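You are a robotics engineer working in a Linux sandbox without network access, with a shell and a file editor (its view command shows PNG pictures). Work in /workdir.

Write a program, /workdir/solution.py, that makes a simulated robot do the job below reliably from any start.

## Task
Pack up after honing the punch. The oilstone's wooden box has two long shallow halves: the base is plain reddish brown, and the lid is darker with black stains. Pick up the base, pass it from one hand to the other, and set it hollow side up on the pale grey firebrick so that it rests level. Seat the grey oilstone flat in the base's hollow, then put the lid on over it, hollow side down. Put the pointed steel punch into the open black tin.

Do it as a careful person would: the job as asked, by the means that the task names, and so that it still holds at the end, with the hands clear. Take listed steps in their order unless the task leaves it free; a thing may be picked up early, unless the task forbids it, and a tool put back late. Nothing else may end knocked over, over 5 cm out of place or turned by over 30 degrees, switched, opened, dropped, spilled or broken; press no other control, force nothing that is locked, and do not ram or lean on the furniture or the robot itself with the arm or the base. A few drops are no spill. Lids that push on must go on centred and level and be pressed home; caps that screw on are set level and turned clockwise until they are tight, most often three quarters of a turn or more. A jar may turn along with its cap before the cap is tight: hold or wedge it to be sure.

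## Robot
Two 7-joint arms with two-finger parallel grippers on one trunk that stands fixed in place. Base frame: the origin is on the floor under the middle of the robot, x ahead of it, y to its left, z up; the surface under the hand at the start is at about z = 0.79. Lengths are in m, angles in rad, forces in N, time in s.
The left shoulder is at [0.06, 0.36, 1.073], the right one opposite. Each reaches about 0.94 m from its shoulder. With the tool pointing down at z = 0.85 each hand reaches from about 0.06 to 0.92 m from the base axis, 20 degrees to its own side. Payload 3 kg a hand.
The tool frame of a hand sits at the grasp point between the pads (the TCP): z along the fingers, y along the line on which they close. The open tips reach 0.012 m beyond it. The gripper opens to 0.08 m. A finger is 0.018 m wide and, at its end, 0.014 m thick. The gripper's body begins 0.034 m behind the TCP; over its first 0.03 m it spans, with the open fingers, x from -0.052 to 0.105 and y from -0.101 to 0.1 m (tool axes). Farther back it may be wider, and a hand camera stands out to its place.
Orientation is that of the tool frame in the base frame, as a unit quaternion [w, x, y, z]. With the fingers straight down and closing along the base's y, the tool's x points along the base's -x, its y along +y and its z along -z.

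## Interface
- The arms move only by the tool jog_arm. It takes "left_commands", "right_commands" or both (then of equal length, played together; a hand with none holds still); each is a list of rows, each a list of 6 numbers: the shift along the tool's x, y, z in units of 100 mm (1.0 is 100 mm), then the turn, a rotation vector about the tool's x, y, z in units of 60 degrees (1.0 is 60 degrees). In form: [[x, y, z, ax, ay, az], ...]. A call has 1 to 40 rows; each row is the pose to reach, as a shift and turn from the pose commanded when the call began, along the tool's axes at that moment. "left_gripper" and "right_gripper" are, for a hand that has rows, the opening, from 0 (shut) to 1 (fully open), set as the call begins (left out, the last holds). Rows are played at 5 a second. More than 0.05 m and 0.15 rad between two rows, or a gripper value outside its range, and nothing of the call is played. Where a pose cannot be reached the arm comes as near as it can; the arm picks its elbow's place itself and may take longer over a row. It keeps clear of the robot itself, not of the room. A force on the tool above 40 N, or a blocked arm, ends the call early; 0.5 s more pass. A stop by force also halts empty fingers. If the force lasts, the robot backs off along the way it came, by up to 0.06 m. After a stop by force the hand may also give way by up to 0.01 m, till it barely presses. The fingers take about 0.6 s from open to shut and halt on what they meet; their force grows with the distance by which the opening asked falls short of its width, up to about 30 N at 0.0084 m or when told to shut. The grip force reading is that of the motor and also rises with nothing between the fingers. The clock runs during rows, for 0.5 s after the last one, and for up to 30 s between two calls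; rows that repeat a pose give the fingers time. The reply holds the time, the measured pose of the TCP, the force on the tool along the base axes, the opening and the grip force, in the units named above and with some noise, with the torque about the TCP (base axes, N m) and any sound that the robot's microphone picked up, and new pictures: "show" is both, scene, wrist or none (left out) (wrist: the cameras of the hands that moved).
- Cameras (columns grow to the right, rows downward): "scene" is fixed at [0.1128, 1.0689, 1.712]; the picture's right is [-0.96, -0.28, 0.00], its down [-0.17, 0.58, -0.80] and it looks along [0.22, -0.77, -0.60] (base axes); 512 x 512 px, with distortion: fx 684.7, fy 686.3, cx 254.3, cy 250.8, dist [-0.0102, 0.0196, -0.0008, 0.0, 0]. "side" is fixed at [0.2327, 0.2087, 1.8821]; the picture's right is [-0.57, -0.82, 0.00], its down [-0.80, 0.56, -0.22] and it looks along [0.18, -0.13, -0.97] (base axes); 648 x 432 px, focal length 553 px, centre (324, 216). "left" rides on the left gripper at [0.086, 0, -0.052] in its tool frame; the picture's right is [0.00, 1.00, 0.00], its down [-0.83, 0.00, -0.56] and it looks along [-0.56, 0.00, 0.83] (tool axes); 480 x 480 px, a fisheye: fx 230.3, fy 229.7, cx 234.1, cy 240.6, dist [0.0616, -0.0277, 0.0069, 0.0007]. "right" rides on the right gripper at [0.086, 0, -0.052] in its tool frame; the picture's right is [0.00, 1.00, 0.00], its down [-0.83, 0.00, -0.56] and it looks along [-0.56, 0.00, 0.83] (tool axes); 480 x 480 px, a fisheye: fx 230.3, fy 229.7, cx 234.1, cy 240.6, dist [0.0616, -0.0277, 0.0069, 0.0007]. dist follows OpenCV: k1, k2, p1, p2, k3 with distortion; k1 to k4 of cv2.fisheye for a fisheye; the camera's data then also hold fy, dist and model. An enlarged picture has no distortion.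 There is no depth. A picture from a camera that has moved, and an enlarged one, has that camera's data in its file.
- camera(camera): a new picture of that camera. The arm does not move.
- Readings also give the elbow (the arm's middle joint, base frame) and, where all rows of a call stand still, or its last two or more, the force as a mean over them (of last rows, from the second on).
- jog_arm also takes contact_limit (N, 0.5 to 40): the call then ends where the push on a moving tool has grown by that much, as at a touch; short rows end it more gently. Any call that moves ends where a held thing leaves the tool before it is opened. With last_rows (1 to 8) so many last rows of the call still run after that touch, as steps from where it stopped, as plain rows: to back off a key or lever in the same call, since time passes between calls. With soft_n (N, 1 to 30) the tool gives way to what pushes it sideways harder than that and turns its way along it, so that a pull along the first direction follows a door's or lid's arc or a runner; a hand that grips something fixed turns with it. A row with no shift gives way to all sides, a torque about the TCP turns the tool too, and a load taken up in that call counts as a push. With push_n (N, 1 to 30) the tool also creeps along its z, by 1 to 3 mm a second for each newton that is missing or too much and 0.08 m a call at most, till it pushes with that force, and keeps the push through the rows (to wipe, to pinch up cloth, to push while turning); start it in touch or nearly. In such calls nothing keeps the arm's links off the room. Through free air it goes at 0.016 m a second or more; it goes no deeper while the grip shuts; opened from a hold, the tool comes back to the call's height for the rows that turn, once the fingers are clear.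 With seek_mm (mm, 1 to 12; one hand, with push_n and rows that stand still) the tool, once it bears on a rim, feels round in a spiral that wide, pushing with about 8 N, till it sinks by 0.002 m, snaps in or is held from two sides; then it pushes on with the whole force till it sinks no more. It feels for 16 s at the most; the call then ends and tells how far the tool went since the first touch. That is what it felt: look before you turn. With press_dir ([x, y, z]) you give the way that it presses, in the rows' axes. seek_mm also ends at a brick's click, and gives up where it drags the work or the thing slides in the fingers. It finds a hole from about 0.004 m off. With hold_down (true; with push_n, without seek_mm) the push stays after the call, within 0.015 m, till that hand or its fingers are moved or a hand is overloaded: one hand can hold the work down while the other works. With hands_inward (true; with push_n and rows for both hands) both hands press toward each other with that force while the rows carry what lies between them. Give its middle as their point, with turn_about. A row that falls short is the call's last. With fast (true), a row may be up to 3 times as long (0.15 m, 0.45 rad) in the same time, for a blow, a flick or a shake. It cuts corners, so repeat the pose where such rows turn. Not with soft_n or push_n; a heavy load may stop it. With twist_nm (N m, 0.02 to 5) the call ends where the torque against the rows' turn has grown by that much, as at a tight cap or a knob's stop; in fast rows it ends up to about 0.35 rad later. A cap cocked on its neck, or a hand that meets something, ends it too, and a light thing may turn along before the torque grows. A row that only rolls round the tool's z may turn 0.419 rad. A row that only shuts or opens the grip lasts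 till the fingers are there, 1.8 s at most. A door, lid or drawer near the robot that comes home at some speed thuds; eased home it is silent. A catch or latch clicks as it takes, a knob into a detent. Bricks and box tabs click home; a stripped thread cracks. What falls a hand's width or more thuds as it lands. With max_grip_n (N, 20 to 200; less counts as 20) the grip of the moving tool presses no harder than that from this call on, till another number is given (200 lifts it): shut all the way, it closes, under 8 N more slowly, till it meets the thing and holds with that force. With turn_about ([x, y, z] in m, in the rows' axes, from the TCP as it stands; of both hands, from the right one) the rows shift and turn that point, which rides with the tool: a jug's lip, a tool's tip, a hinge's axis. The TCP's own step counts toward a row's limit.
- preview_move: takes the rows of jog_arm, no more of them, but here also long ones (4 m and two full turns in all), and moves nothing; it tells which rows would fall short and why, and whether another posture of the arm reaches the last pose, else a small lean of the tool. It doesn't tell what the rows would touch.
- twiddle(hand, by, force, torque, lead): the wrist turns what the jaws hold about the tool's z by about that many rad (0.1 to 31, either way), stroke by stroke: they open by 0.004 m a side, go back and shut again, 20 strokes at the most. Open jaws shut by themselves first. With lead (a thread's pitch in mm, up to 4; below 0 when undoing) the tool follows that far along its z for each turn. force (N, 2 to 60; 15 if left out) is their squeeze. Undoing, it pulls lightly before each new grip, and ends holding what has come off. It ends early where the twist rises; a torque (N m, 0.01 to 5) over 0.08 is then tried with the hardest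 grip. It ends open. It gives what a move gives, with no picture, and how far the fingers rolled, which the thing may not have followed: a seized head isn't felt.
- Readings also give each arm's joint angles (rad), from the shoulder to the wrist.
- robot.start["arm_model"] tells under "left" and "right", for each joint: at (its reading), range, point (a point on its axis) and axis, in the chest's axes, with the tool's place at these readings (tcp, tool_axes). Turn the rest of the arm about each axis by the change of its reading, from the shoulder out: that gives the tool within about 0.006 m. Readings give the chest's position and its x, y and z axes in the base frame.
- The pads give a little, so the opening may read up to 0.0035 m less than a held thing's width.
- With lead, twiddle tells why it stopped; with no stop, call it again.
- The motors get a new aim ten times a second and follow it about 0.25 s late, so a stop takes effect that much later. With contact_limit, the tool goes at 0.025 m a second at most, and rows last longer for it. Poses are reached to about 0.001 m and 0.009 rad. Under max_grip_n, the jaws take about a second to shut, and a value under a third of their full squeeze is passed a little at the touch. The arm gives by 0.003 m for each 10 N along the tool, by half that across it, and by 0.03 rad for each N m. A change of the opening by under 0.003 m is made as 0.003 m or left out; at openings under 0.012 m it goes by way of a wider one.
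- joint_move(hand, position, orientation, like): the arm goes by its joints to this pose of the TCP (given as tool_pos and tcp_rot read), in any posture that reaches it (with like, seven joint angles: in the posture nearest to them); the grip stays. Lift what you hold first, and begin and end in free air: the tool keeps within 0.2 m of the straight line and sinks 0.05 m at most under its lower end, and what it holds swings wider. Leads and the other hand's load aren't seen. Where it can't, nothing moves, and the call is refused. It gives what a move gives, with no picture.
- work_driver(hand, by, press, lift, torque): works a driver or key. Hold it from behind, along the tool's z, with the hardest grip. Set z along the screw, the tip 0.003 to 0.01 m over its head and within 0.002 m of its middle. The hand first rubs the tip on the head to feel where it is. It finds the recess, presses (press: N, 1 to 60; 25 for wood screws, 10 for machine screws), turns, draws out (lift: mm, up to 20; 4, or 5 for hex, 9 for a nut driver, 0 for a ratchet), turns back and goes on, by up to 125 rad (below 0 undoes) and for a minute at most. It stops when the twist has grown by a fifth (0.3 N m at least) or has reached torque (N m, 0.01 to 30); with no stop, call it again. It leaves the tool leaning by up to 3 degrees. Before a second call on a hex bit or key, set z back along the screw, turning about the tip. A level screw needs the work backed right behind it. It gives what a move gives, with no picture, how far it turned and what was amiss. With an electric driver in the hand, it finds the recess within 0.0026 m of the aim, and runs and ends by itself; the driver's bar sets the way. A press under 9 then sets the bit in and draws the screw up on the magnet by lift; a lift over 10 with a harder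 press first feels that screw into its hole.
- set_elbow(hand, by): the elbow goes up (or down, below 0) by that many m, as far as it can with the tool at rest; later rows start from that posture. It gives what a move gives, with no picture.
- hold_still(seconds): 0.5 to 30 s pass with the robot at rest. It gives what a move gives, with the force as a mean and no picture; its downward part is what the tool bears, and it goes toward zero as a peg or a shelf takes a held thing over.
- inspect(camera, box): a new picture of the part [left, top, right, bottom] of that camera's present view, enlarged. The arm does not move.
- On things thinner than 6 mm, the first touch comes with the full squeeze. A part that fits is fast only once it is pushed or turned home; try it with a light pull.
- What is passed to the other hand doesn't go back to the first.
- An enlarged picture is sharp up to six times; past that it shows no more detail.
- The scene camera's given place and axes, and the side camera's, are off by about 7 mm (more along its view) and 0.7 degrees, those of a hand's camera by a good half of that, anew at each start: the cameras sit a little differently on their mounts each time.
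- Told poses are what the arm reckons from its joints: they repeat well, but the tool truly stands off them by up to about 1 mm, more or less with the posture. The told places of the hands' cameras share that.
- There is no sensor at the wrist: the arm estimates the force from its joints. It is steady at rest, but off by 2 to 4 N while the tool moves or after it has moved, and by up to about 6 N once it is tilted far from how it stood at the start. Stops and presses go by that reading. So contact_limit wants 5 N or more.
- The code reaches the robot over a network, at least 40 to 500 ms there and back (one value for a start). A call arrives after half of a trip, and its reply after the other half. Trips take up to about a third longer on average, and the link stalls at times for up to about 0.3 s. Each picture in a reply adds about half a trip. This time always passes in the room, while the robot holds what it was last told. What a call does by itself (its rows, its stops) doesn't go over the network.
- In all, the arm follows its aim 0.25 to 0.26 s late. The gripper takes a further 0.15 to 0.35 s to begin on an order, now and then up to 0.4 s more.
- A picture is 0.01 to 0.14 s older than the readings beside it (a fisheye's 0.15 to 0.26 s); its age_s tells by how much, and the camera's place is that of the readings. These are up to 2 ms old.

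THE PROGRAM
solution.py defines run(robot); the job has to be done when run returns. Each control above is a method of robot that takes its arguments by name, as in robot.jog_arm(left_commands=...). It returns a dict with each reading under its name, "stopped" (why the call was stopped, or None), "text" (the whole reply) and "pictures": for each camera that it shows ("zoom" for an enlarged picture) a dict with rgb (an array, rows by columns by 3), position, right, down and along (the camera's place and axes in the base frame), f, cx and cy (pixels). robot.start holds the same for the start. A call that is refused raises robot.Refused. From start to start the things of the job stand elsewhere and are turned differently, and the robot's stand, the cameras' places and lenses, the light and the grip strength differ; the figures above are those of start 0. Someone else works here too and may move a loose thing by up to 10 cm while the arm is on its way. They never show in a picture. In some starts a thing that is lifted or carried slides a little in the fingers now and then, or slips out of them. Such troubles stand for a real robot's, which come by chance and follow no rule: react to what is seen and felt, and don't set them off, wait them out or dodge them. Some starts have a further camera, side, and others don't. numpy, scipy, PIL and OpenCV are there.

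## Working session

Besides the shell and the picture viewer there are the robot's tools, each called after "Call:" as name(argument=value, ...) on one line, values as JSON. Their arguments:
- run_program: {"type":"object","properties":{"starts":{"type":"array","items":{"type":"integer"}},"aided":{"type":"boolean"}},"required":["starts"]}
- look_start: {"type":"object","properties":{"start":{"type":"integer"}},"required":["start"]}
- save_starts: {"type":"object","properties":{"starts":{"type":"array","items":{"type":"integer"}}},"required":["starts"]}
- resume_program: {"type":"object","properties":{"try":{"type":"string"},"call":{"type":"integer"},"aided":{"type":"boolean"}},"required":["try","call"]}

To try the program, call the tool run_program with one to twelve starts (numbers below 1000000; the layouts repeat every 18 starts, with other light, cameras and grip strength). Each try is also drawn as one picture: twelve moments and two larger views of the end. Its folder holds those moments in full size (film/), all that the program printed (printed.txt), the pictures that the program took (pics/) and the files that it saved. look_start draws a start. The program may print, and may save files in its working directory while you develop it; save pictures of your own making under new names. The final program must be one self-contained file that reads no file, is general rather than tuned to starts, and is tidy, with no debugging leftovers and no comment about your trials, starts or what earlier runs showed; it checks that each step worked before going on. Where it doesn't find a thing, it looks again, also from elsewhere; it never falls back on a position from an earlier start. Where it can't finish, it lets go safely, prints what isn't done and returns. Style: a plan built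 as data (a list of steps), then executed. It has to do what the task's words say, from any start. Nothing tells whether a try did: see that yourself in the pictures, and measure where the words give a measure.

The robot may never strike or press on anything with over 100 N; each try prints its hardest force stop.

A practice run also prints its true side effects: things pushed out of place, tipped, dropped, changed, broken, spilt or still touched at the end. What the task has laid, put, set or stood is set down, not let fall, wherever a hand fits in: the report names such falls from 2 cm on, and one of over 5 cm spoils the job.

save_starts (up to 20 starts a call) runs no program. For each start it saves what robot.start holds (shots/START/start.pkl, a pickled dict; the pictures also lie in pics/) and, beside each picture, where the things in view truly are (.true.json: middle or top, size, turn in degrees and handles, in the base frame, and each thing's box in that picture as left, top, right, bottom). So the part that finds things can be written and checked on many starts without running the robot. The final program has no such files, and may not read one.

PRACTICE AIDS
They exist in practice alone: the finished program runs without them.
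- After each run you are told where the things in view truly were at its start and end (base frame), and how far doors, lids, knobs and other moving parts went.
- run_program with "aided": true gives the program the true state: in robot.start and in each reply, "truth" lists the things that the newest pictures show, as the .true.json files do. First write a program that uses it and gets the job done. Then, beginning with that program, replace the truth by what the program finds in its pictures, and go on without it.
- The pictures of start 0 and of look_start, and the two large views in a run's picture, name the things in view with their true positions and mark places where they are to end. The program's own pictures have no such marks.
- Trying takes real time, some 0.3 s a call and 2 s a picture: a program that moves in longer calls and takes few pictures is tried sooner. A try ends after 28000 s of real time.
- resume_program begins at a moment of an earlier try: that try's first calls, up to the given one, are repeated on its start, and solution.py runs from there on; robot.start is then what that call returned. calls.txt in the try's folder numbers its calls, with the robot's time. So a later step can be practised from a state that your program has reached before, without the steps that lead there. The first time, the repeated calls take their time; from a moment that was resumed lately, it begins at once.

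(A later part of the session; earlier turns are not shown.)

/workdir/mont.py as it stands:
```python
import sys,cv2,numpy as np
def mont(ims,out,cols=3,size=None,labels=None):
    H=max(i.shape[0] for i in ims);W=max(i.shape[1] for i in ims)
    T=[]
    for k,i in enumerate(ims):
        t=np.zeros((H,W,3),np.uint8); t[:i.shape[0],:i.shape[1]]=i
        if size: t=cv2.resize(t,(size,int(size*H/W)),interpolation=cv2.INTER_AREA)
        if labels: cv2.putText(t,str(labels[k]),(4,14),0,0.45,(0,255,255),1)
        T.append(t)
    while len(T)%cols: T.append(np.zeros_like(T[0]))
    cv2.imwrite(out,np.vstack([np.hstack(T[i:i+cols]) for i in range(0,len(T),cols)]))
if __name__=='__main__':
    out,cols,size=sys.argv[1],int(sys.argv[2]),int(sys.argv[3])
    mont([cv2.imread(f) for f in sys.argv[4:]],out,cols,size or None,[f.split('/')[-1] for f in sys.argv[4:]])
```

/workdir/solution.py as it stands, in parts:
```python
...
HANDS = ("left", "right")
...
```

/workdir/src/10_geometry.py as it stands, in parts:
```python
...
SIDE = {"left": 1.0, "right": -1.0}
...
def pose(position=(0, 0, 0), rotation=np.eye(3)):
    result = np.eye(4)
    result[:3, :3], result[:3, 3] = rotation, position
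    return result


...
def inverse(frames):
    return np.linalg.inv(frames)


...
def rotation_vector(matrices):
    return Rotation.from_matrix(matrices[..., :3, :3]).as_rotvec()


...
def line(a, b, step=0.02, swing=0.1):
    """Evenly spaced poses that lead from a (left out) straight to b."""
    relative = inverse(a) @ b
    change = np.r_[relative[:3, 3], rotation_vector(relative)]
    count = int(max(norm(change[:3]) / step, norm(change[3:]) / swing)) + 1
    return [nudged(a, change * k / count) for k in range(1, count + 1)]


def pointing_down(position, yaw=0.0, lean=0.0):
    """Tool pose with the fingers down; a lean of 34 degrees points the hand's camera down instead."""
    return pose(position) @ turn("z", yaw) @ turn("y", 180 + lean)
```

Call:
run_program(starts=[7,13], aided=true)

```text
start 7: the program ran to its end; ended at 15 s after 9 calls; force stops 0; side effects: none; picture: runs/004_start7/film.png
truly, at the start (base frame, m): oilstone box middle [0.341, 0.28, 0.801], turned 1.0 degrees; old firebrick middle [0.306, 0.111, 0.822], turned 96.0 degrees; oilstone middle [0.651, 0.109, 0.799], turned -90.0 degrees; oilstone box top [0.341, 0.28, 0.802], turned 1.0 degrees; oilstone box lid middle [0.415, -0.184, 0.799], turned 21.0 degrees; slim centre punch middle [0.446, 0.361, 0.799], turned 134.0 degrees; old tin middle [0.449, 0.099, 0.834], turned -17.0 degrees; spool of binding wire middle [0.343, 0.34, 0.861], turned -90.0 degrees
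truly, at the end (base frame, m): oilstone box middle [0.341, 0.28, 0.801], turned 1.0 degrees; old firebrick middle [0.306, 0.111, 0.822], turned 96.0 degrees; oilstone middle [0.651, 0.109, 0.799], turned -90.0 degrees; oilstone box top [0.341, 0.28, 0.802], turned 1.0 degrees; oilstone box lid middle [0.415, -0.184, 0.799], turned 21.0 degrees; slim centre punch middle [0.446, 0.361, 0.799], turned 134.0 degrees; old tin middle [0.449, 0.099, 0.834], turned -17.0 degrees; spool of binding wire middle [0.343, 0.34, 0.861], turned -90.0 degrees
left None [0.0003 0.0011] [0.0011 0.0037] [ 0.026 -0.265  0.278  2.049  0.192  1.765  0.278] [[ 0.34 -0.25  0.    2.05  0.14  1.75  0.33]]
right None [0.0007 0.0014] [0.0006 0.0054] [ 0.431 -0.253 -0.082  2.053  0.127  1.747  0.351] [[ 0.34 -0.25  0.    2.05  0.14  1.75  0.33]]
left None [0.0006 0.0023] [0.0015 0.0049] [-0.108 -0.387  0.332  2.438  0.51   1.183  1.19 ] [[ 0.26 -0.37 -0.    2.45  0.39  1.13  1.3 ]]
right None [0.0004 0.0035] [0.0015 0.0061] [ 0.26  -0.372 -0.003  2.452  0.387  1.127  1.306] [[ 0.26 -0.37 -0.    2.45  0.39  1.13  1.3 ]]
left None [0.0005 0.0016] [0.0007 0.0068] [ 0.127 -0.37   0.236  2.445 -0.049  1.288 -0.511] [[ 0.38 -0.36  0.    2.45 -0.13  1.29 -0.44]]
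right None [0.0005 0.002 ] [0.0007 0.0029] [ 0.497 -0.365 -0.11   2.447 -0.164  1.295 -0.412] [[ 0.38 -0.36  0.    2.45 -0.13  1.29 -0.44]]

start 13: the program ran to its end; ended at 16 s after 9 calls; force stops 0; side effects: none; picture: runs/004_start13/film.png
truly, at the start (base frame, m): oilstone box middle [0.432, 0.053, 0.823], turned 44.0 degrees; old firebrick middle [0.509, -0.082, 0.822], turned -86.0 degrees; oilstone middle [0.764, 0.036, 0.799], turned -130.0 degrees; oilstone box top [0.43, 0.054, 0.823], turned 44.0 degrees; oilstone box lid middle [0.809, -0.132, 0.799], turned -1.0 degrees; slim centre punch middle [0.755, 0.222, 0.799], turned 119.0 degrees; old tin middle [0.524, 0.228, 0.834], turned -159.0 degrees
truly, at the end (base frame, m): oilstone box middle [0.432, 0.053, 0.823], turned 44.0 degrees; old firebrick middle [0.509, -0.082, 0.822], turned -86.0 degrees; oilstone middle [0.764, 0.036, 0.799], turned -130.0 degrees; oilstone box top [0.43, 0.054, 0.823], turned 44.0 degrees; oilstone box lid middle [0.809, -0.132, 0.799], turned -1.0 degrees; slim centre punch middle [0.755, 0.222, 0.799], turned 119.0 degrees; old tin middle [0.524, 0.228, 0.834], turned -159.0 degrees; spool of binding wire middle [0.391, 0.094, 0.861], turned -45.0 degrees
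left None [0.0008 0.0019] [0.0007 0.0058] [ 0.152 -0.257  0.166  2.051  0.173  1.758  0.302] [[ 0.34 -0.25  0.    2.05  0.14  1.75  0.33]]
right None [0.0008 0.0018] [0.0005 0.0029] [ 0.278 -0.251  0.052  2.051  0.152  1.756  0.321] [[ 0.34 -0.25  0.    2.05  0.14  1.75  0.34]]
left None [0.0005 0.0014] [0.0015 0.0054] [ 0.009 -0.377  0.225  2.442  0.466  1.166  1.23 ] [[ 0.26 -0.37 -0.    2.45  0.39  1.13  1.3 ]]
right None [0.0004 0.0019] [0.0004 0.0058] [ 0.124 -0.372  0.122  2.443  0.424  1.148  1.265] [[ 0.26 -0.37 -0.    2.45  0.39  1.13  1.3 ]]
left None [0.0004 0.0019] [0.0013 0.0023] [ 0.23  -0.361  0.143  2.443 -0.084  1.286 -0.482] [[ 0.38 -0.36  0.    2.45 -0.13  1.29 -0.44]]
right None [0.0007 0.0024] [0.0007 0.0035] [ 0.33  -0.36   0.045  2.445 -0.11   1.288 -0.457] [[ 0.38 -0.36  0.    2.45 -0.13  1.29 -0.44]]
```

```bash
cd /workdir && python3 - <<'E'
import pickle,numpy as np,cv2
from solution import *
from mont import mont
np.set_printoptions(precision=4,suppress=True,linewidth=200)
ims=[]
for s in (7,13):
    L=pickle.load(open(f'runs/004_start{s}/log.pkl','rb'))
    for h in HANDS:
        for k,(r,P) in enumerate(L):
            q=r[h+'_tcp_rot']; R=Rotation.from_quat(q[1:]+q[:1]).as_matrix(); p=P[h]
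            print(s,h,R.T@(p['position']-r[h+'_tool_pos']),R.T@p['along'],R.T@p['right'])
            if k: ims.append(p['rgb'][:,:,::-1])
mont(ims,'v/m.png',3,400)
E
sed -i 's/^            print(h,r.*$/            pass/' solution.py
```

```text
7 left [ 0.0876  0.0002 -0.0521] [-0.5626 -0.0006  0.8267] [0.0006 1.     0.0011]
7 left [ 0.0872  0.0002 -0.0512] [-0.5633 -0.0015  0.8261] [0.0001 1.     0.0018]
7 left [ 0.087   0.0013 -0.0521] [-0.5613 -0.0004  0.8275] [0.     1.     0.0004]
7 left [ 0.0874 -0.0009 -0.0515] [-0.5647 -0.001   0.8253] [-0.001   1.      0.0004]
7 right [ 0.0868 -0.0005 -0.0511] [-0.563   0.0003  0.8265] [0.0019 1.     0.0009]
7 right [ 0.0864  0.0004 -0.051 ] [-0.5621 -0.0013  0.8271] [0.0009 1.     0.0022]
7 right [ 0.0861 -0.0004 -0.0514] [-0.5633  0.0004  0.8263] [0.001  0.9999 0.0001]
7 right [ 0.0863  0.0001 -0.051 ] [-0.562  -0.0006  0.8272] [-0.0006  0.9999  0.0003]
13 left [ 0.0851 -0.0006 -0.0519] [-0.5629 -0.0001  0.8267] [-0.0018  1.     -0.001 ]
13 left [ 0.0852 -0.0003 -0.0523] [-0.5612  0.0009  0.8277] [-0.0009  1.     -0.0018]
13 left [ 0.0864 -0.0013 -0.0522] [-0.5623  0.0003  0.827 ] [-0.0029  1.     -0.0022]
13 left [ 0.0855  0.0003 -0.0523] [-0.5612  0.0007  0.8277] [ 0.0007  1.     -0.0004]
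13 right [ 0.0864  0.     -0.0511] [-0.5619  0.      0.8272] [-0.0018  1.     -0.0012]
13 right [ 0.0863  0.0003 -0.0512] [-0.5616 -0.0007  0.8274] [-0.0021  1.     -0.0007]
13 right [ 0.0864  0.0001 -0.0513] [-0.562   0.      0.8272] [0.0003 1.     0.0002]
13 right [ 0.0862  0.     -0.0511] [-0.5629  0.0011  0.8265] [-0.0023  0.9999 -0.0028]
```

View /workdir/v/m.png

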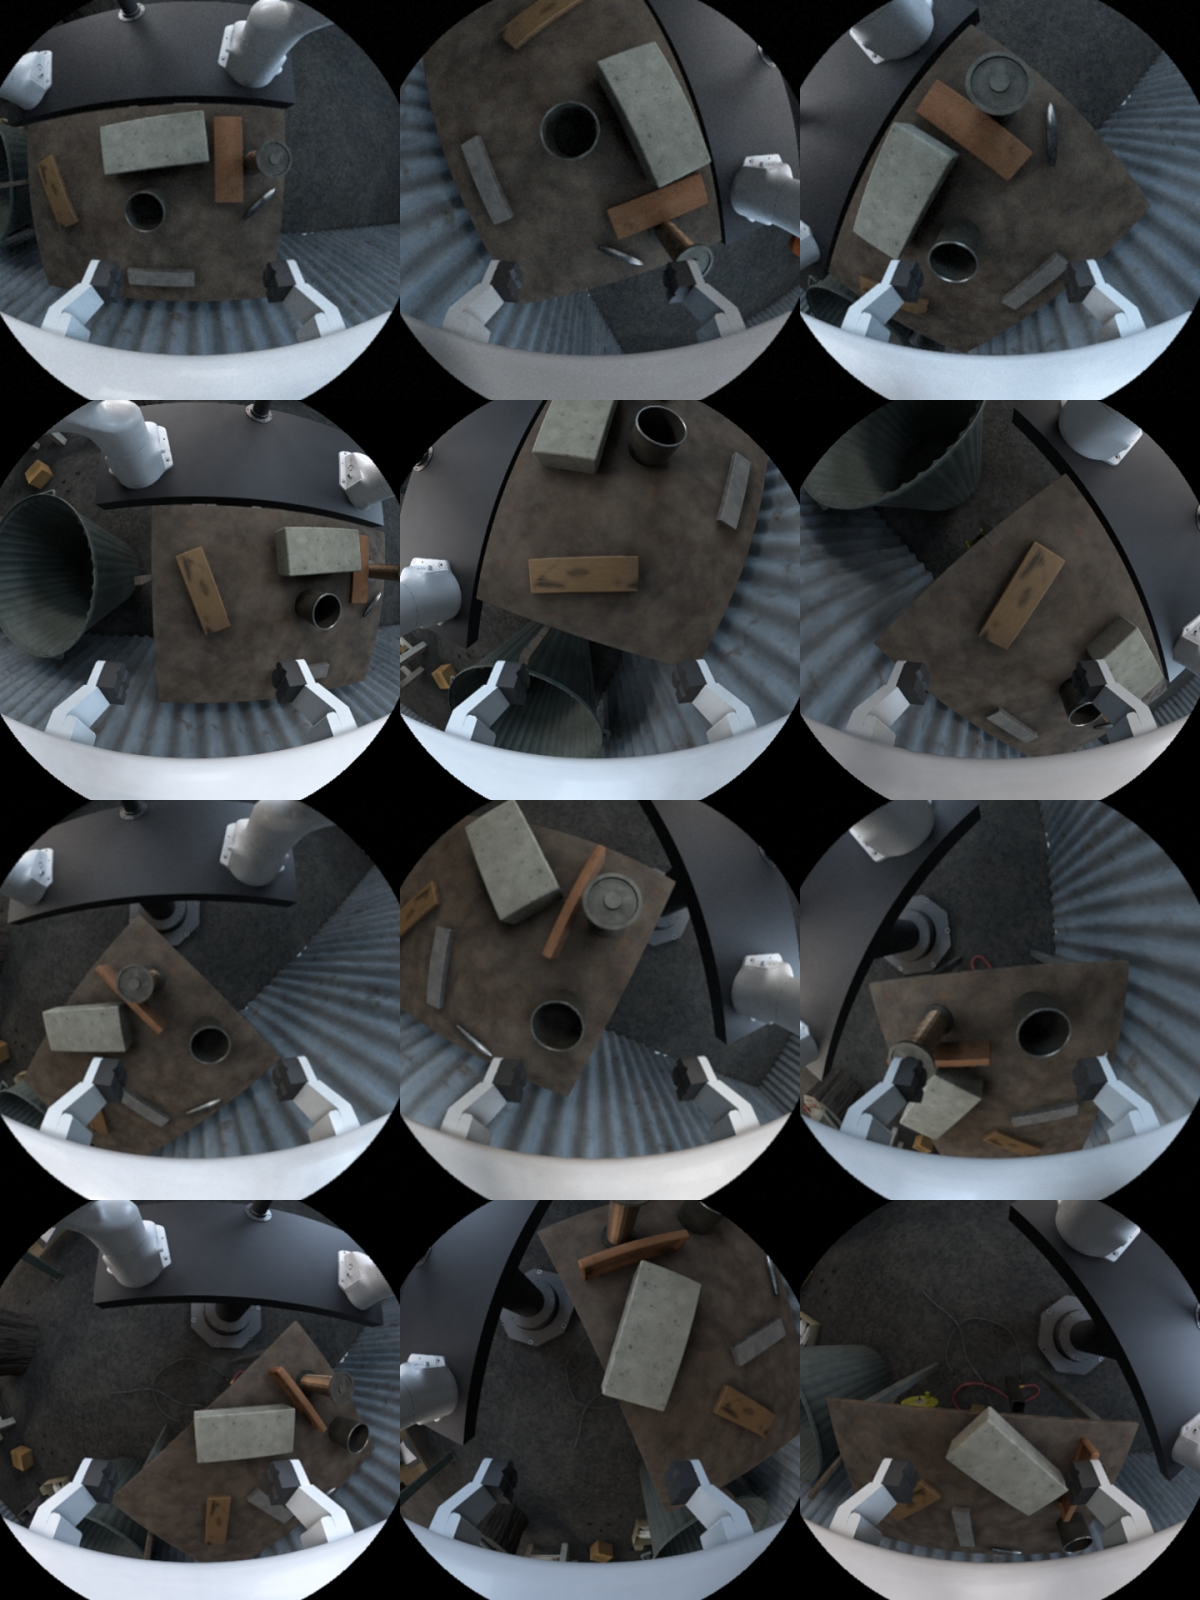

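```bash
cd /workdir && cat > /tmp/o.py <<'E'
import pickle,numpy as np,cv2,sys
sys.path.insert(0,'/workdir')
from mont import mont
def proj(p,W):
    W=W-p['position']; x,y,z=W@p['right'],W@p['down'],W@p['along']
    if p.get('model')=='fisheye':
        r=np.hypot(x,y); t=np.arctan2(r,z); k=p['dist']; s=t*(1+k[0]*t**2+k[1]*t**4+k[2]*t**6+k[3]*t**8)/r
        return x*s*p['f']+p['cx'],y*s*p['fy']+p['cy']
    return x/z*p['f']+p['cx'],y/z*p['f']+p['cy']
def ortho(p,z,xs,ys):
    X,Y=np.meshgrid(xs,ys,indexing='ij'); u,v=proj(p,np.dstack([X,Y,0*X+z]))
    return cv2.remap(p['rgb'],u.astype('f4'),v.astype('f4'),1)
if __name__=='__main__':
    ims=[]
    xs=np.arange(0.1,1.0,0.0025); ys=np.arange(-0.55,0.55,0.0025)
    L=pickle.load(open(f'runs/004_start7/log.pkl','rb'))
    for p in (L[1][1]['left'],L[1][1]['right'],L[0][1]['side']):
        o=ortho(p,0.79,xs,ys); g=np.log(cv2.GaussianBlur(o.astype('f4'),(0,0),1)+6)
        ims.append((255*(o[:,:,::-1]/255)**0.7).astype('u1'))
        for f in (g[...,0]-g[...,1],g[...,1]-g[...,2]):
            ims.append(cv2.applyColorMap(np.clip(128+f*300,0,255).astype('u1'),cv2.COLORMAP_TURBO))
    mont(ims,'v/m.png',3)
E
python3 /tmp/o.py
```

```text
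(no output)
```

View /workdir/v/m.png

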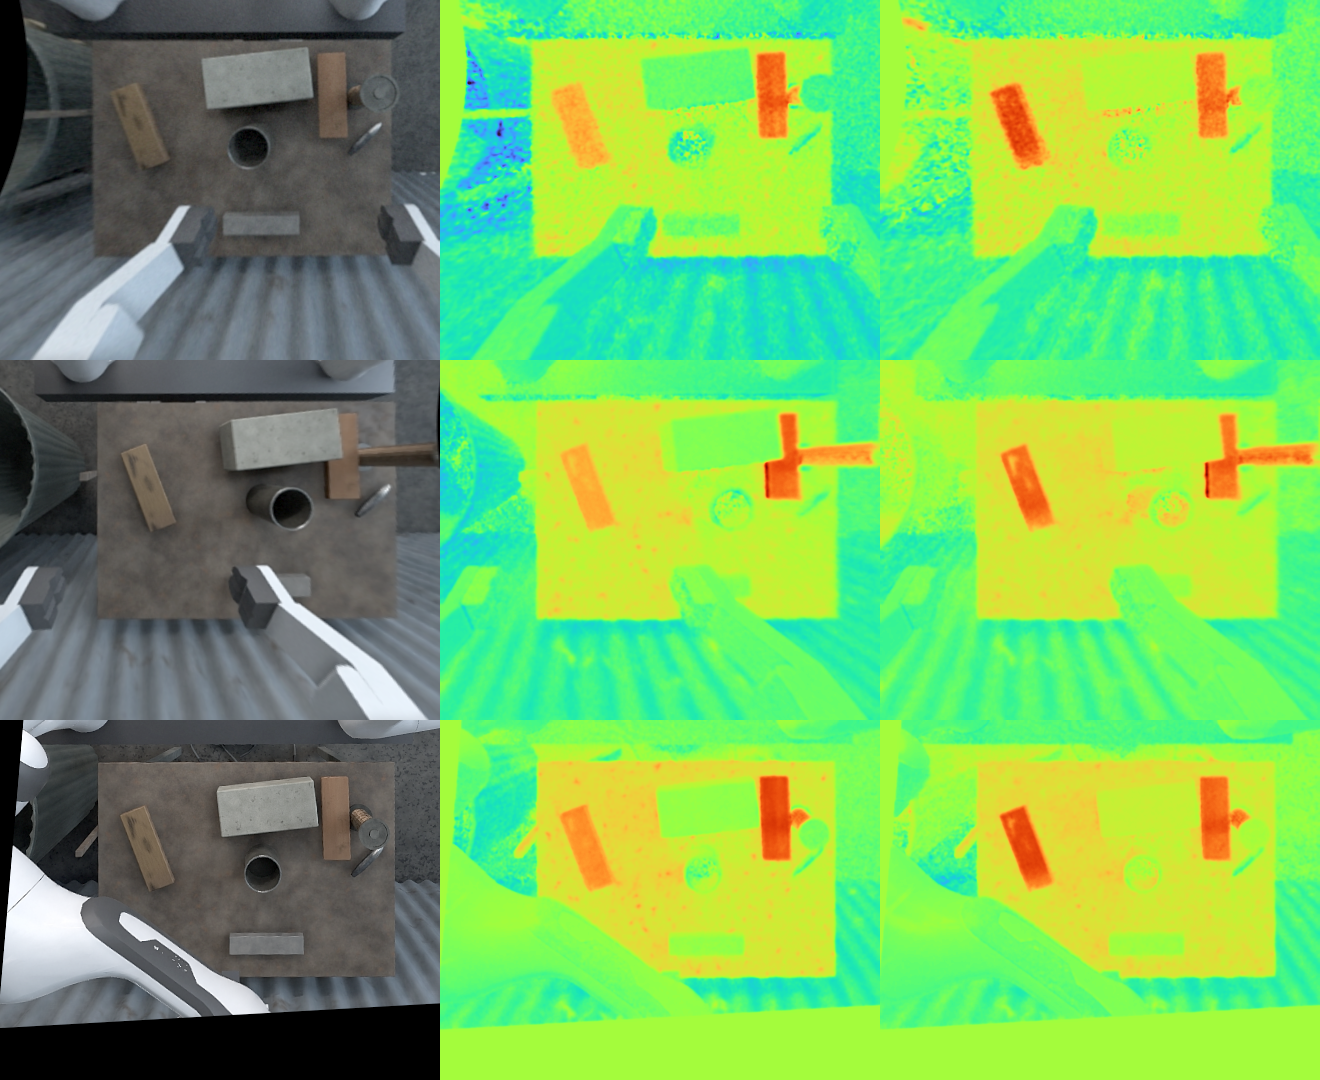

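```bash
cd /workdir && cat > /tmp/w.py <<'E'
import sys; sys.path.insert(0,'/tmp')
from o import *
ims=[]
xs=np.arange(0.3,1.1,0.002); ys=np.arange(-0.4,1.2,0.004)
L=pickle.load(open(f'runs/004_start7/log.pkl','rb'))
def add(p,z,ys=ys):
    o=ortho(p,z,xs,ys); im=(255*(o[:,:,::-1]/255)**0.6).astype('u1')
    for x in np.arange(0.3,1.1,0.05):
        i=int((x-0.3)/0.002); cv2.line(im,(0,i),(30,i),(0,255,0)); cv2.line(im,(370,i),(400,i),(0,255,0)); cv2.putText(im,'%.2f'%x,(30,i+4),0,0.35,(0,255,255))
    ims.append(im)
add(L[1][1]['left'],0); add(L[0][1]['left'],0); add(L[0][1]['left'],0.79)
mont(ims,'v/m.png',3)
# beam: pictures of run 003
L=pickle.load(open('runs/003_start0/log.pkl','rb')); p=L[0][1]
print({k:v for k,v in p.items() if k!='rgb'})
import json
q=json.load(open('runs/002_start0/pics/013_right.json')); q={k:np.array(v) if isinstance(v,list) else v for k,v in q.items()}; q['rgb']=cv2.imread('runs/002_start0/pics/013_right.png')[:,:,::-1].copy()
ims=[]
for s in (2,14,15,8):
    d=pickle.load(open(f'shots/{s}/start.pkl','rb'))
    p=d['pictures']['side']; print(s,p['position'])
    add(p,0.79,np.arange(-0.8,0.8,0.004)); add(p,1.25,np.arange(-0.8,0.8,0.004))
mont(ims,'v/m2.png',4,330)
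E
python3 /tmp/w.py
cat > /tmp/collect.py <<'E'
STRAIGHT_ELBOW=0.62
import pickle,time
def run(robot):
    r=robot.start; log=[(r,{h:r['pictures'][h] for h in HANDS})]
    P=np.array([t['centre'] for t in r['truth'] if 'centre' in t]); c=(P.min(0)+P.max(0))/2
    def tool(h): 
        q=r[h+'_tcp_rot']; return pose(r[h+'_tool_pos'],Rotation.from_quat(q[1:]+q[:1]).as_matrix())
    for k,(x,y,z,yaw,lean) in enumerate([(0.47,0.18,1.17,0,12),(c[0]-0.06,0.24,1.10,80,20),(c[0]-0.05,0.2,1.08,-45,15)]):
        rows={}
        for h in HANDS:
            rel=inverse(tool(h))@pointing_down((x,y*SIDE[h]+(c[1] if k else 0),z),yaw*SIDE[h],lean)
            d=np.r_[rel[:3,3]*10,rotation_vector(rel)*3/np.pi]
            rows[h+'_commands']=[list(d*min(k,18)/18) for k in range(1,20)]
        r=robot.jog_arm(**rows)
        pics={h:robot.camera(camera=h)['pictures'][h] for h in HANDS}
        log.append((r,pics))
    pickle.dump(log,open('log.pkl','wb'))
E
cat src/10_geometry.py src/20_arm.py /tmp/collect.py > solution.py
```

```text
{'position': array([ 0.5001, -0.2412,  1.0572]), 'right': array([-1.    ,  0.    ,  0.0032]), 'down': array([0.0032, 0.001 , 1.    ]), 'along': array([ 0.e+00,  1.e+00, -9.e-04]), 'f': 547.5, 'cx': 222.5, 'cy': 183.6, 'age_s': 0.2}
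2 [0.6381 0.0971 1.9891]
14 [0.4794 0.0824 1.9918]
15 [ 0.6307 -0.1681  1.9599]
8 [ 0.4393 -0.0065  1.953 ]
```

View /workdir/v/m.png

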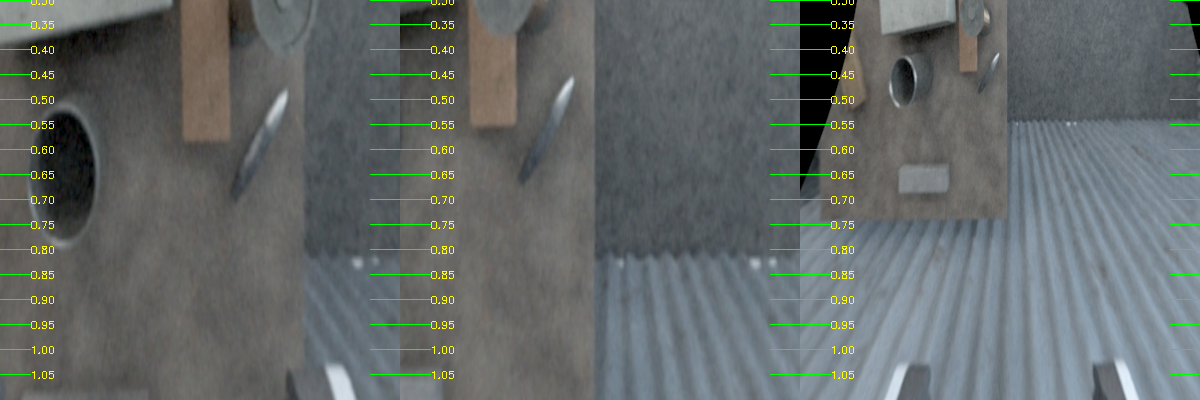

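View /workdir/v/m2.png

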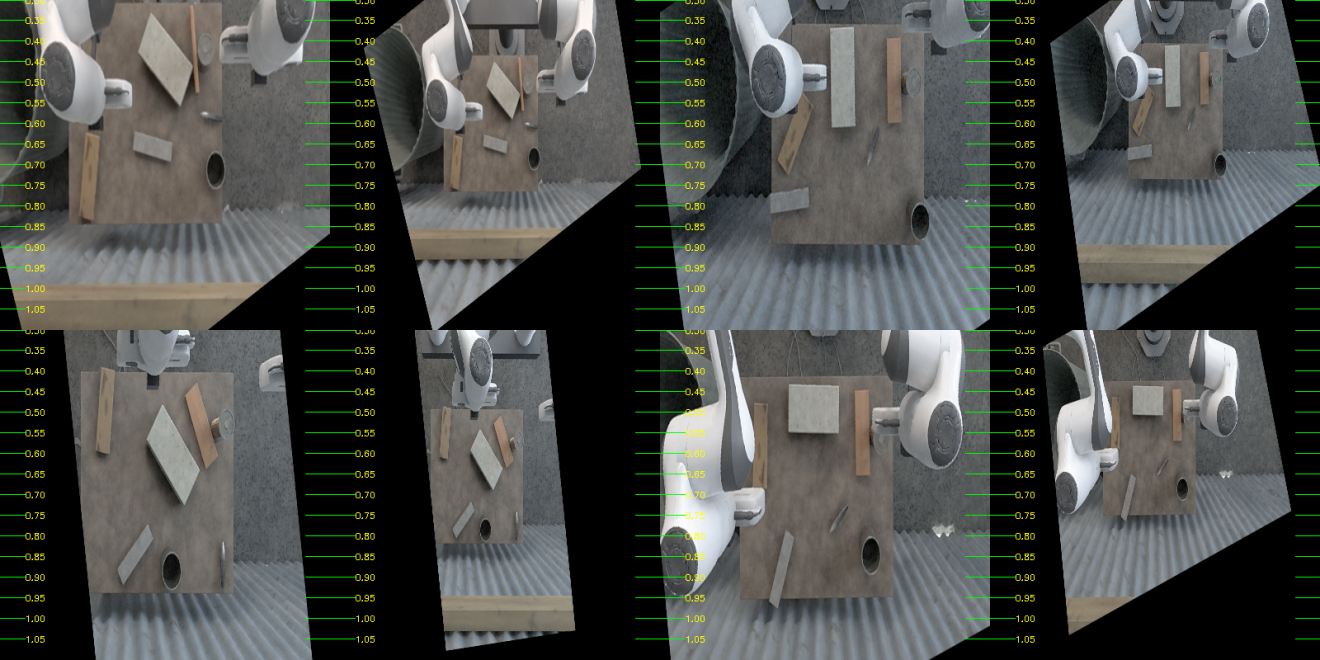

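Call:
run_program(starts=[18,19,20,21,22,23,24,25,26], aided=true)

```text
start 18: the program ran to its end; ended at 16 s after 9 calls; force stops 0; side effects: none; picture: runs/005_start18/film.png
truly, at the start (base frame, m): oilstone box middle [0.391, 0.23, 0.801], turned 1.0 degrees; old firebrick middle [0.371, 0.067, 0.822], turned -102.0 degrees; oilstone middle [0.543, 0.023, 0.799], turned -109.0 degrees; oilstone box top [0.391, 0.23, 0.802], turned 1.0 degrees; oilstone box lid middle [0.447, -0.198, 0.799], turned 5.0 degrees; slim centre punch middle [0.562, 0.357, 0.799], turned 11.0 degrees; old tin middle [0.667, 0.141, 0.834], turned 139.0 degrees; spool of binding wire middle [0.392, 0.29, 0.861], turned -90.0 degrees
truly, at the end (base frame, m): oilstone box middle [0.391, 0.23, 0.801], turned 1.0 degrees; old firebrick middle [0.371, 0.067, 0.822], turned -102.0 degrees; oilstone middle [0.543, 0.023, 0.799], turned -109.0 degrees; oilstone box top [0.391, 0.23, 0.802], turned 1.0 degrees; oilstone box lid middle [0.447, -0.198, 0.799], turned 5.0 degrees; slim centre punch middle [0.562, 0.357, 0.799], turned 11.0 degrees; old tin middle [0.667, 0.141, 0.834], turned 139.0 degrees; spool of binding wire middle [0.392, 0.29, 0.861], turned -90.0 degrees

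start 19: the program ran to its end; ended at 16 s after 9 calls; force stops 0; side effects: none; picture: runs/005_start19/film.png
truly, at the start (base frame, m): oilstone box middle [0.508, 0.258, 0.801], turned 54.0 degrees; old firebrick middle [0.574, -0.009, 0.822], turned 14.0 degrees; oilstone middle [0.806, -0.019, 0.799], turned -81.0 degrees; oilstone box top [0.508, 0.258, 0.802], turned 54.0 degrees; oilstone box lid middle [0.486, -0.175, 0.799], turned -157.0 degrees; slim centre punch middle [0.742, 0.207, 0.799], turned -96.0 degrees; old tin middle [0.599, 0.215, 0.834], turned -158.0 degrees; spool of binding wire middle [0.493, 0.34, 0.861], turned -90.0 degrees
truly, at the end (base frame, m): oilstone box middle [0.508, 0.258, 0.801], turned 54.0 degrees; old firebrick middle [0.574, -0.009, 0.822], turned 14.0 degrees; oilstone middle [0.806, -0.019, 0.799], turned -81.0 degrees; oilstone box top [0.508, 0.258, 0.802], turned 54.0 degrees; oilstone box lid middle [0.486, -0.175, 0.799], turned -157.0 degrees; slim centre punch middle [0.742, 0.207, 0.799], turned -96.0 degrees; old tin middle [0.599, 0.215, 0.834], turned -158.0 degrees; spool of binding wire middle [0.493, 0.34, 0.861], turned -90.0 degrees

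start 20: the program ran to its end; ended at 18 s after 9 calls; force stops 0; side effects: none; picture: runs/005_start20/film.png
truly, at the start (base frame, m): oilstone box middle [0.429, 0.144, 0.823], turned 8.0 degrees; old firebrick middle [0.452, 0.011, 0.822], turned 57.0 degrees; oilstone middle [0.652, -0.054, 0.799], turned -99.0 degrees; oilstone box top [0.429, 0.146, 0.823], turned 8.0 degrees; oilstone box lid middle [0.723, -0.357, 0.799], turned -9.0 degrees; slim centre punch middle [0.582, 0.228, 0.799], turned -98.0 degrees; old tin middle [0.705, 0.238, 0.834], turned 171.0 degrees; spool of binding wire middle [0.442, 0.19, 0.861], turned -90.0 degrees
truly, at the end (base frame, m): oilstone box middle [0.429, 0.144, 0.823], turned 8.0 degrees; old firebrick middle [0.452, 0.011, 0.822], turned 57.0 degrees; oilstone middle [0.652, -0.054, 0.799], turned -99.0 degrees; oilstone box top [0.429, 0.146, 0.823], turned 8.0 degrees; oilstone box lid middle [0.723, -0.357, 0.799], turned -9.0 degrees; slim centre punch middle [0.582, 0.228, 0.799], turned -98.0 degrees; old tin middle [0.705, 0.238, 0.834], turned 171.0 degrees; spool of binding wire middle [0.442, 0.19, 0.861], turned -90.0 degrees

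start 21: the program ran to its end; ended at 15 s after 9 calls; force stops 0; side effects: none; picture: runs/005_start21/film.png
truly, at the start (base frame, m): oilstone box middle [0.441, 0.18, 0.801], turned 1.0 degrees; old firebrick middle [0.356, -0.013, 0.822], turned 90.0 degrees; oilstone middle [0.789, -0.204, 0.799], turned -110.0 degrees; oilstone box top [0.441, 0.18, 0.802], turned 1.0 degrees; oilstone box lid middle [0.587, -0.229, 0.799], turned -98.0 degrees; slim centre punch middle [0.694, 0.157, 0.799], turned 171.0 degrees; old tin middle [0.538, 0.049, 0.834], turned -153.0 degrees; spool of binding wire middle [0.443, 0.24, 0.861], turned -90.0 degrees
truly, at the end (base frame, m): oilstone box middle [0.441, 0.18, 0.801], turned 1.0 degrees; old firebrick middle [0.356, -0.013, 0.822], turned 90.0 degrees; oilstone middle [0.789, -0.204, 0.799], turned -110.0 degrees; oilstone box top [0.441, 0.18, 0.802], turned 1.0 degrees; oilstone box lid middle [0.587, -0.229, 0.799], turned -98.0 degrees; slim centre punch middle [0.694, 0.157, 0.799], turned 171.0 degrees; old tin middle [0.538, 0.049, 0.834], turned -153.0 degrees; spool of binding wire middle [0.443, 0.24, 0.861], turned -90.0 degrees

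start 22: the program ran to its end; ended at 14 s after 9 calls; force stops 0; side effects: none; picture: runs/005_start22/film.png
truly, at the start (base frame, m): oilstone box middle [0.386, 0.174, 0.808], turned 7.0 degrees; old firebrick middle [0.375, -0.103, 0.822], turned 153.0 degrees; oilstone middle [0.719, -0.17, 0.799], turned 1.0 degrees; oilstone box top [0.386, 0.175, 0.809], turned 7.0 degrees; oilstone box lid middle [0.623, -0.331, 0.799], turned -157.0 degrees; slim centre punch middle [0.446, 0.155, 0.799], turned 169.0 degrees; old tin middle [0.648, 0.232, 0.834], turned 65.0 degrees; spool of binding wire middle [0.393, 0.24, 0.861], turned -90.0 degrees
truly, at the end (base frame, m): oilstone box middle [0.386, 0.174, 0.808], turned 7.0 degrees; old firebrick middle [0.375, -0.103, 0.822], turned 153.0 degrees; oilstone middle [0.719, -0.17, 0.799], turned 1.0 degrees; oilstone box top [0.386, 0.175, 0.809], turned 7.0 degrees; oilstone box lid middle [0.623, -0.331, 0.799], turned -157.0 degrees; slim centre punch middle [0.446, 0.155, 0.799], turned 169.0 degrees; old tin middle [0.648, 0.232, 0.834], turned 65.0 degrees; spool of binding wire middle [0.393, 0.24, 0.861], turned -90.0 degrees

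start 23: the program ran to its end; ended at 14 s after 9 calls; force stops 0; side effects: none; picture: runs/005_start23/film.png
truly, at the start (base frame, m): oilstone box middle [0.491, 0.23, 0.801], turned 1.0 degrees; old firebrick middle [0.573, 0.119, 0.822], turned 15.0 degrees; oilstone middle [0.723, -0.048, 0.799], turned 175.0 degrees; oilstone box top [0.491, 0.23, 0.802], turned 1.0 degrees; oilstone box lid middle [0.696, -0.216, 0.799], turned -73.0 degrees; slim centre punch middle [0.842, 0.036, 0.799], turned -165.0 degrees; old tin middle [0.843, 0.302, 0.834], turned -88.0 degrees; spool of binding wire middle [0.493, 0.29, 0.861], turned -90.0 degrees
truly, at the end (base frame, m): oilstone box middle [0.491, 0.23, 0.801], turned 1.0 degrees; old firebrick middle [0.573, 0.119, 0.822], turned 15.0 degrees; oilstone middle [0.723, -0.048, 0.799], turned 175.0 degrees; oilstone box top [0.491, 0.23, 0.802], turned 1.0 degrees; oilstone box lid middle [0.696, -0.216, 0.799], turned -73.0 degrees; slim centre punch middle [0.842, 0.036, 0.799], turned -165.0 degrees; old tin middle [0.843, 0.302, 0.834], turned -88.0 degrees; spool of binding wire middle [0.493, 0.29, 0.861], turned -90.0 degrees

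start 24: the program ran to its end; ended at 14 s after 9 calls; force stops 0; side effects: none; picture: runs/005_start24/film.png
truly, at the start (base frame, m): oilstone box middle [0.491, 0.28, 0.801], turned 1.0 degrees; old firebrick middle [0.502, 0.003, 0.822], turned -77.0 degrees; oilstone middle [0.706, 0.036, 0.799], turned 25.0 degrees; oilstone box top [0.491, 0.28, 0.802], turned 1.0 degrees; oilstone box lid middle [0.693, -0.209, 0.799], turned 63.0 degrees; slim centre punch middle [0.689, 0.339, 0.799], turned 151.0 degrees; old tin middle [0.73, 0.176, 0.834], turned -17.0 degrees; spool of binding wire middle [0.492, 0.34, 0.861], turned -90.0 degrees
truly, at the end (base frame, m): oilstone box middle [0.491, 0.28, 0.801], turned 1.0 degrees; old firebrick middle [0.502, 0.003, 0.822], turned -77.0 degrees; oilstone middle [0.706, 0.036, 0.799], turned 25.0 degrees; oilstone box top [0.491, 0.28, 0.802], turned 1.0 degrees; oilstone box lid middle [0.693, -0.209, 0.799], turned 63.0 degrees; slim centre punch middle [0.689, 0.339, 0.799], turned 151.0 degrees; old tin middle [0.73, 0.176, 0.834], turned -17.0 degrees; spool of binding wire middle [0.492, 0.34, 0.861], turned -90.0 degrees

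start 25: the program ran to its end; ended at 17 s after 9 calls; force stops 0; side effects: none; picture: runs/005_start25/film.png
truly, at the start (base frame, m): oilstone box middle [0.341, 0.28, 0.801], turned 1.0 degrees; old firebrick middle [0.306, 0.111, 0.822], turned 96.0 degrees; oilstone middle [0.651, 0.109, 0.799], turned -90.0 degrees; oilstone box top [0.341, 0.28, 0.802], turned 1.0 degrees; oilstone box lid middle [0.415, -0.184, 0.799], turned 21.0 degrees; slim centre punch middle [0.446, 0.361, 0.799], turned 134.0 degrees; old tin middle [0.449, 0.099, 0.834], turned -17.0 degrees; spool of binding wire middle [0.343, 0.34, 0.861], turned -90.0 degrees
truly, at the end (base frame, m): oilstone box middle [0.341, 0.28, 0.801], turned 1.0 degrees; old firebrick middle [0.306, 0.111, 0.822], turned 96.0 degrees; oilstone middle [0.651, 0.109, 0.799], turned -90.0 degrees; oilstone box top [0.341, 0.28, 0.802], turned 1.0 degrees; oilstone box lid middle [0.415, -0.184, 0.799], turned 21.0 degrees; slim centre punch middle [0.446, 0.361, 0.799], turned 134.0 degrees; old tin middle [0.449, 0.099, 0.834], turned -17.0 degrees; spool of binding wire middle [0.343, 0.34, 0.861], turned -90.0 degrees

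start 26: the program ran to its end; ended at 15 s after 9 calls; force stops 0; side effects: none; picture: runs/005_start26/film.png
truly, at the start (base frame, m): oilstone box middle [0.541, 0.18, 0.801], turned 1.0 degrees; old firebrick middle [0.481, -0.05, 0.822], turned 89.0 degrees; oilstone middle [0.864, -0.206, 0.799], turned 155.0 degrees; oilstone box top [0.541, 0.18, 0.802], turned 1.0 degrees; oilstone box lid middle [0.57, -0.306, 0.799], turned 178.0 degrees; slim centre punch middle [0.746, 0.067, 0.799], turned -54.0 degrees; old tin middle [0.808, 0.206, 0.834], turned 79.0 degrees; spool of binding wire middle [0.543, 0.24, 0.861], turned -90.0 degrees
truly, at the end (base frame, m): oilstone box middle [0.541, 0.18, 0.801], turned 1.0 degrees; old firebrick middle [0.481, -0.05, 0.822], turned 89.0 degrees; oilstone middle [0.864, -0.206, 0.799], turned 155.0 degrees; oilstone box top [0.541, 0.18, 0.802], turned 1.0 degrees; oilstone box lid middle [0.57, -0.306, 0.799], turned 178.0 degrees; slim centre punch middle [0.746, 0.067, 0.799], turned -54.0 degrees; old tin middle [0.808, 0.206, 0.834], turned 79.0 degrees; spool of binding wire middle [0.543, 0.24, 0.861], turned -90.0 degrees
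```

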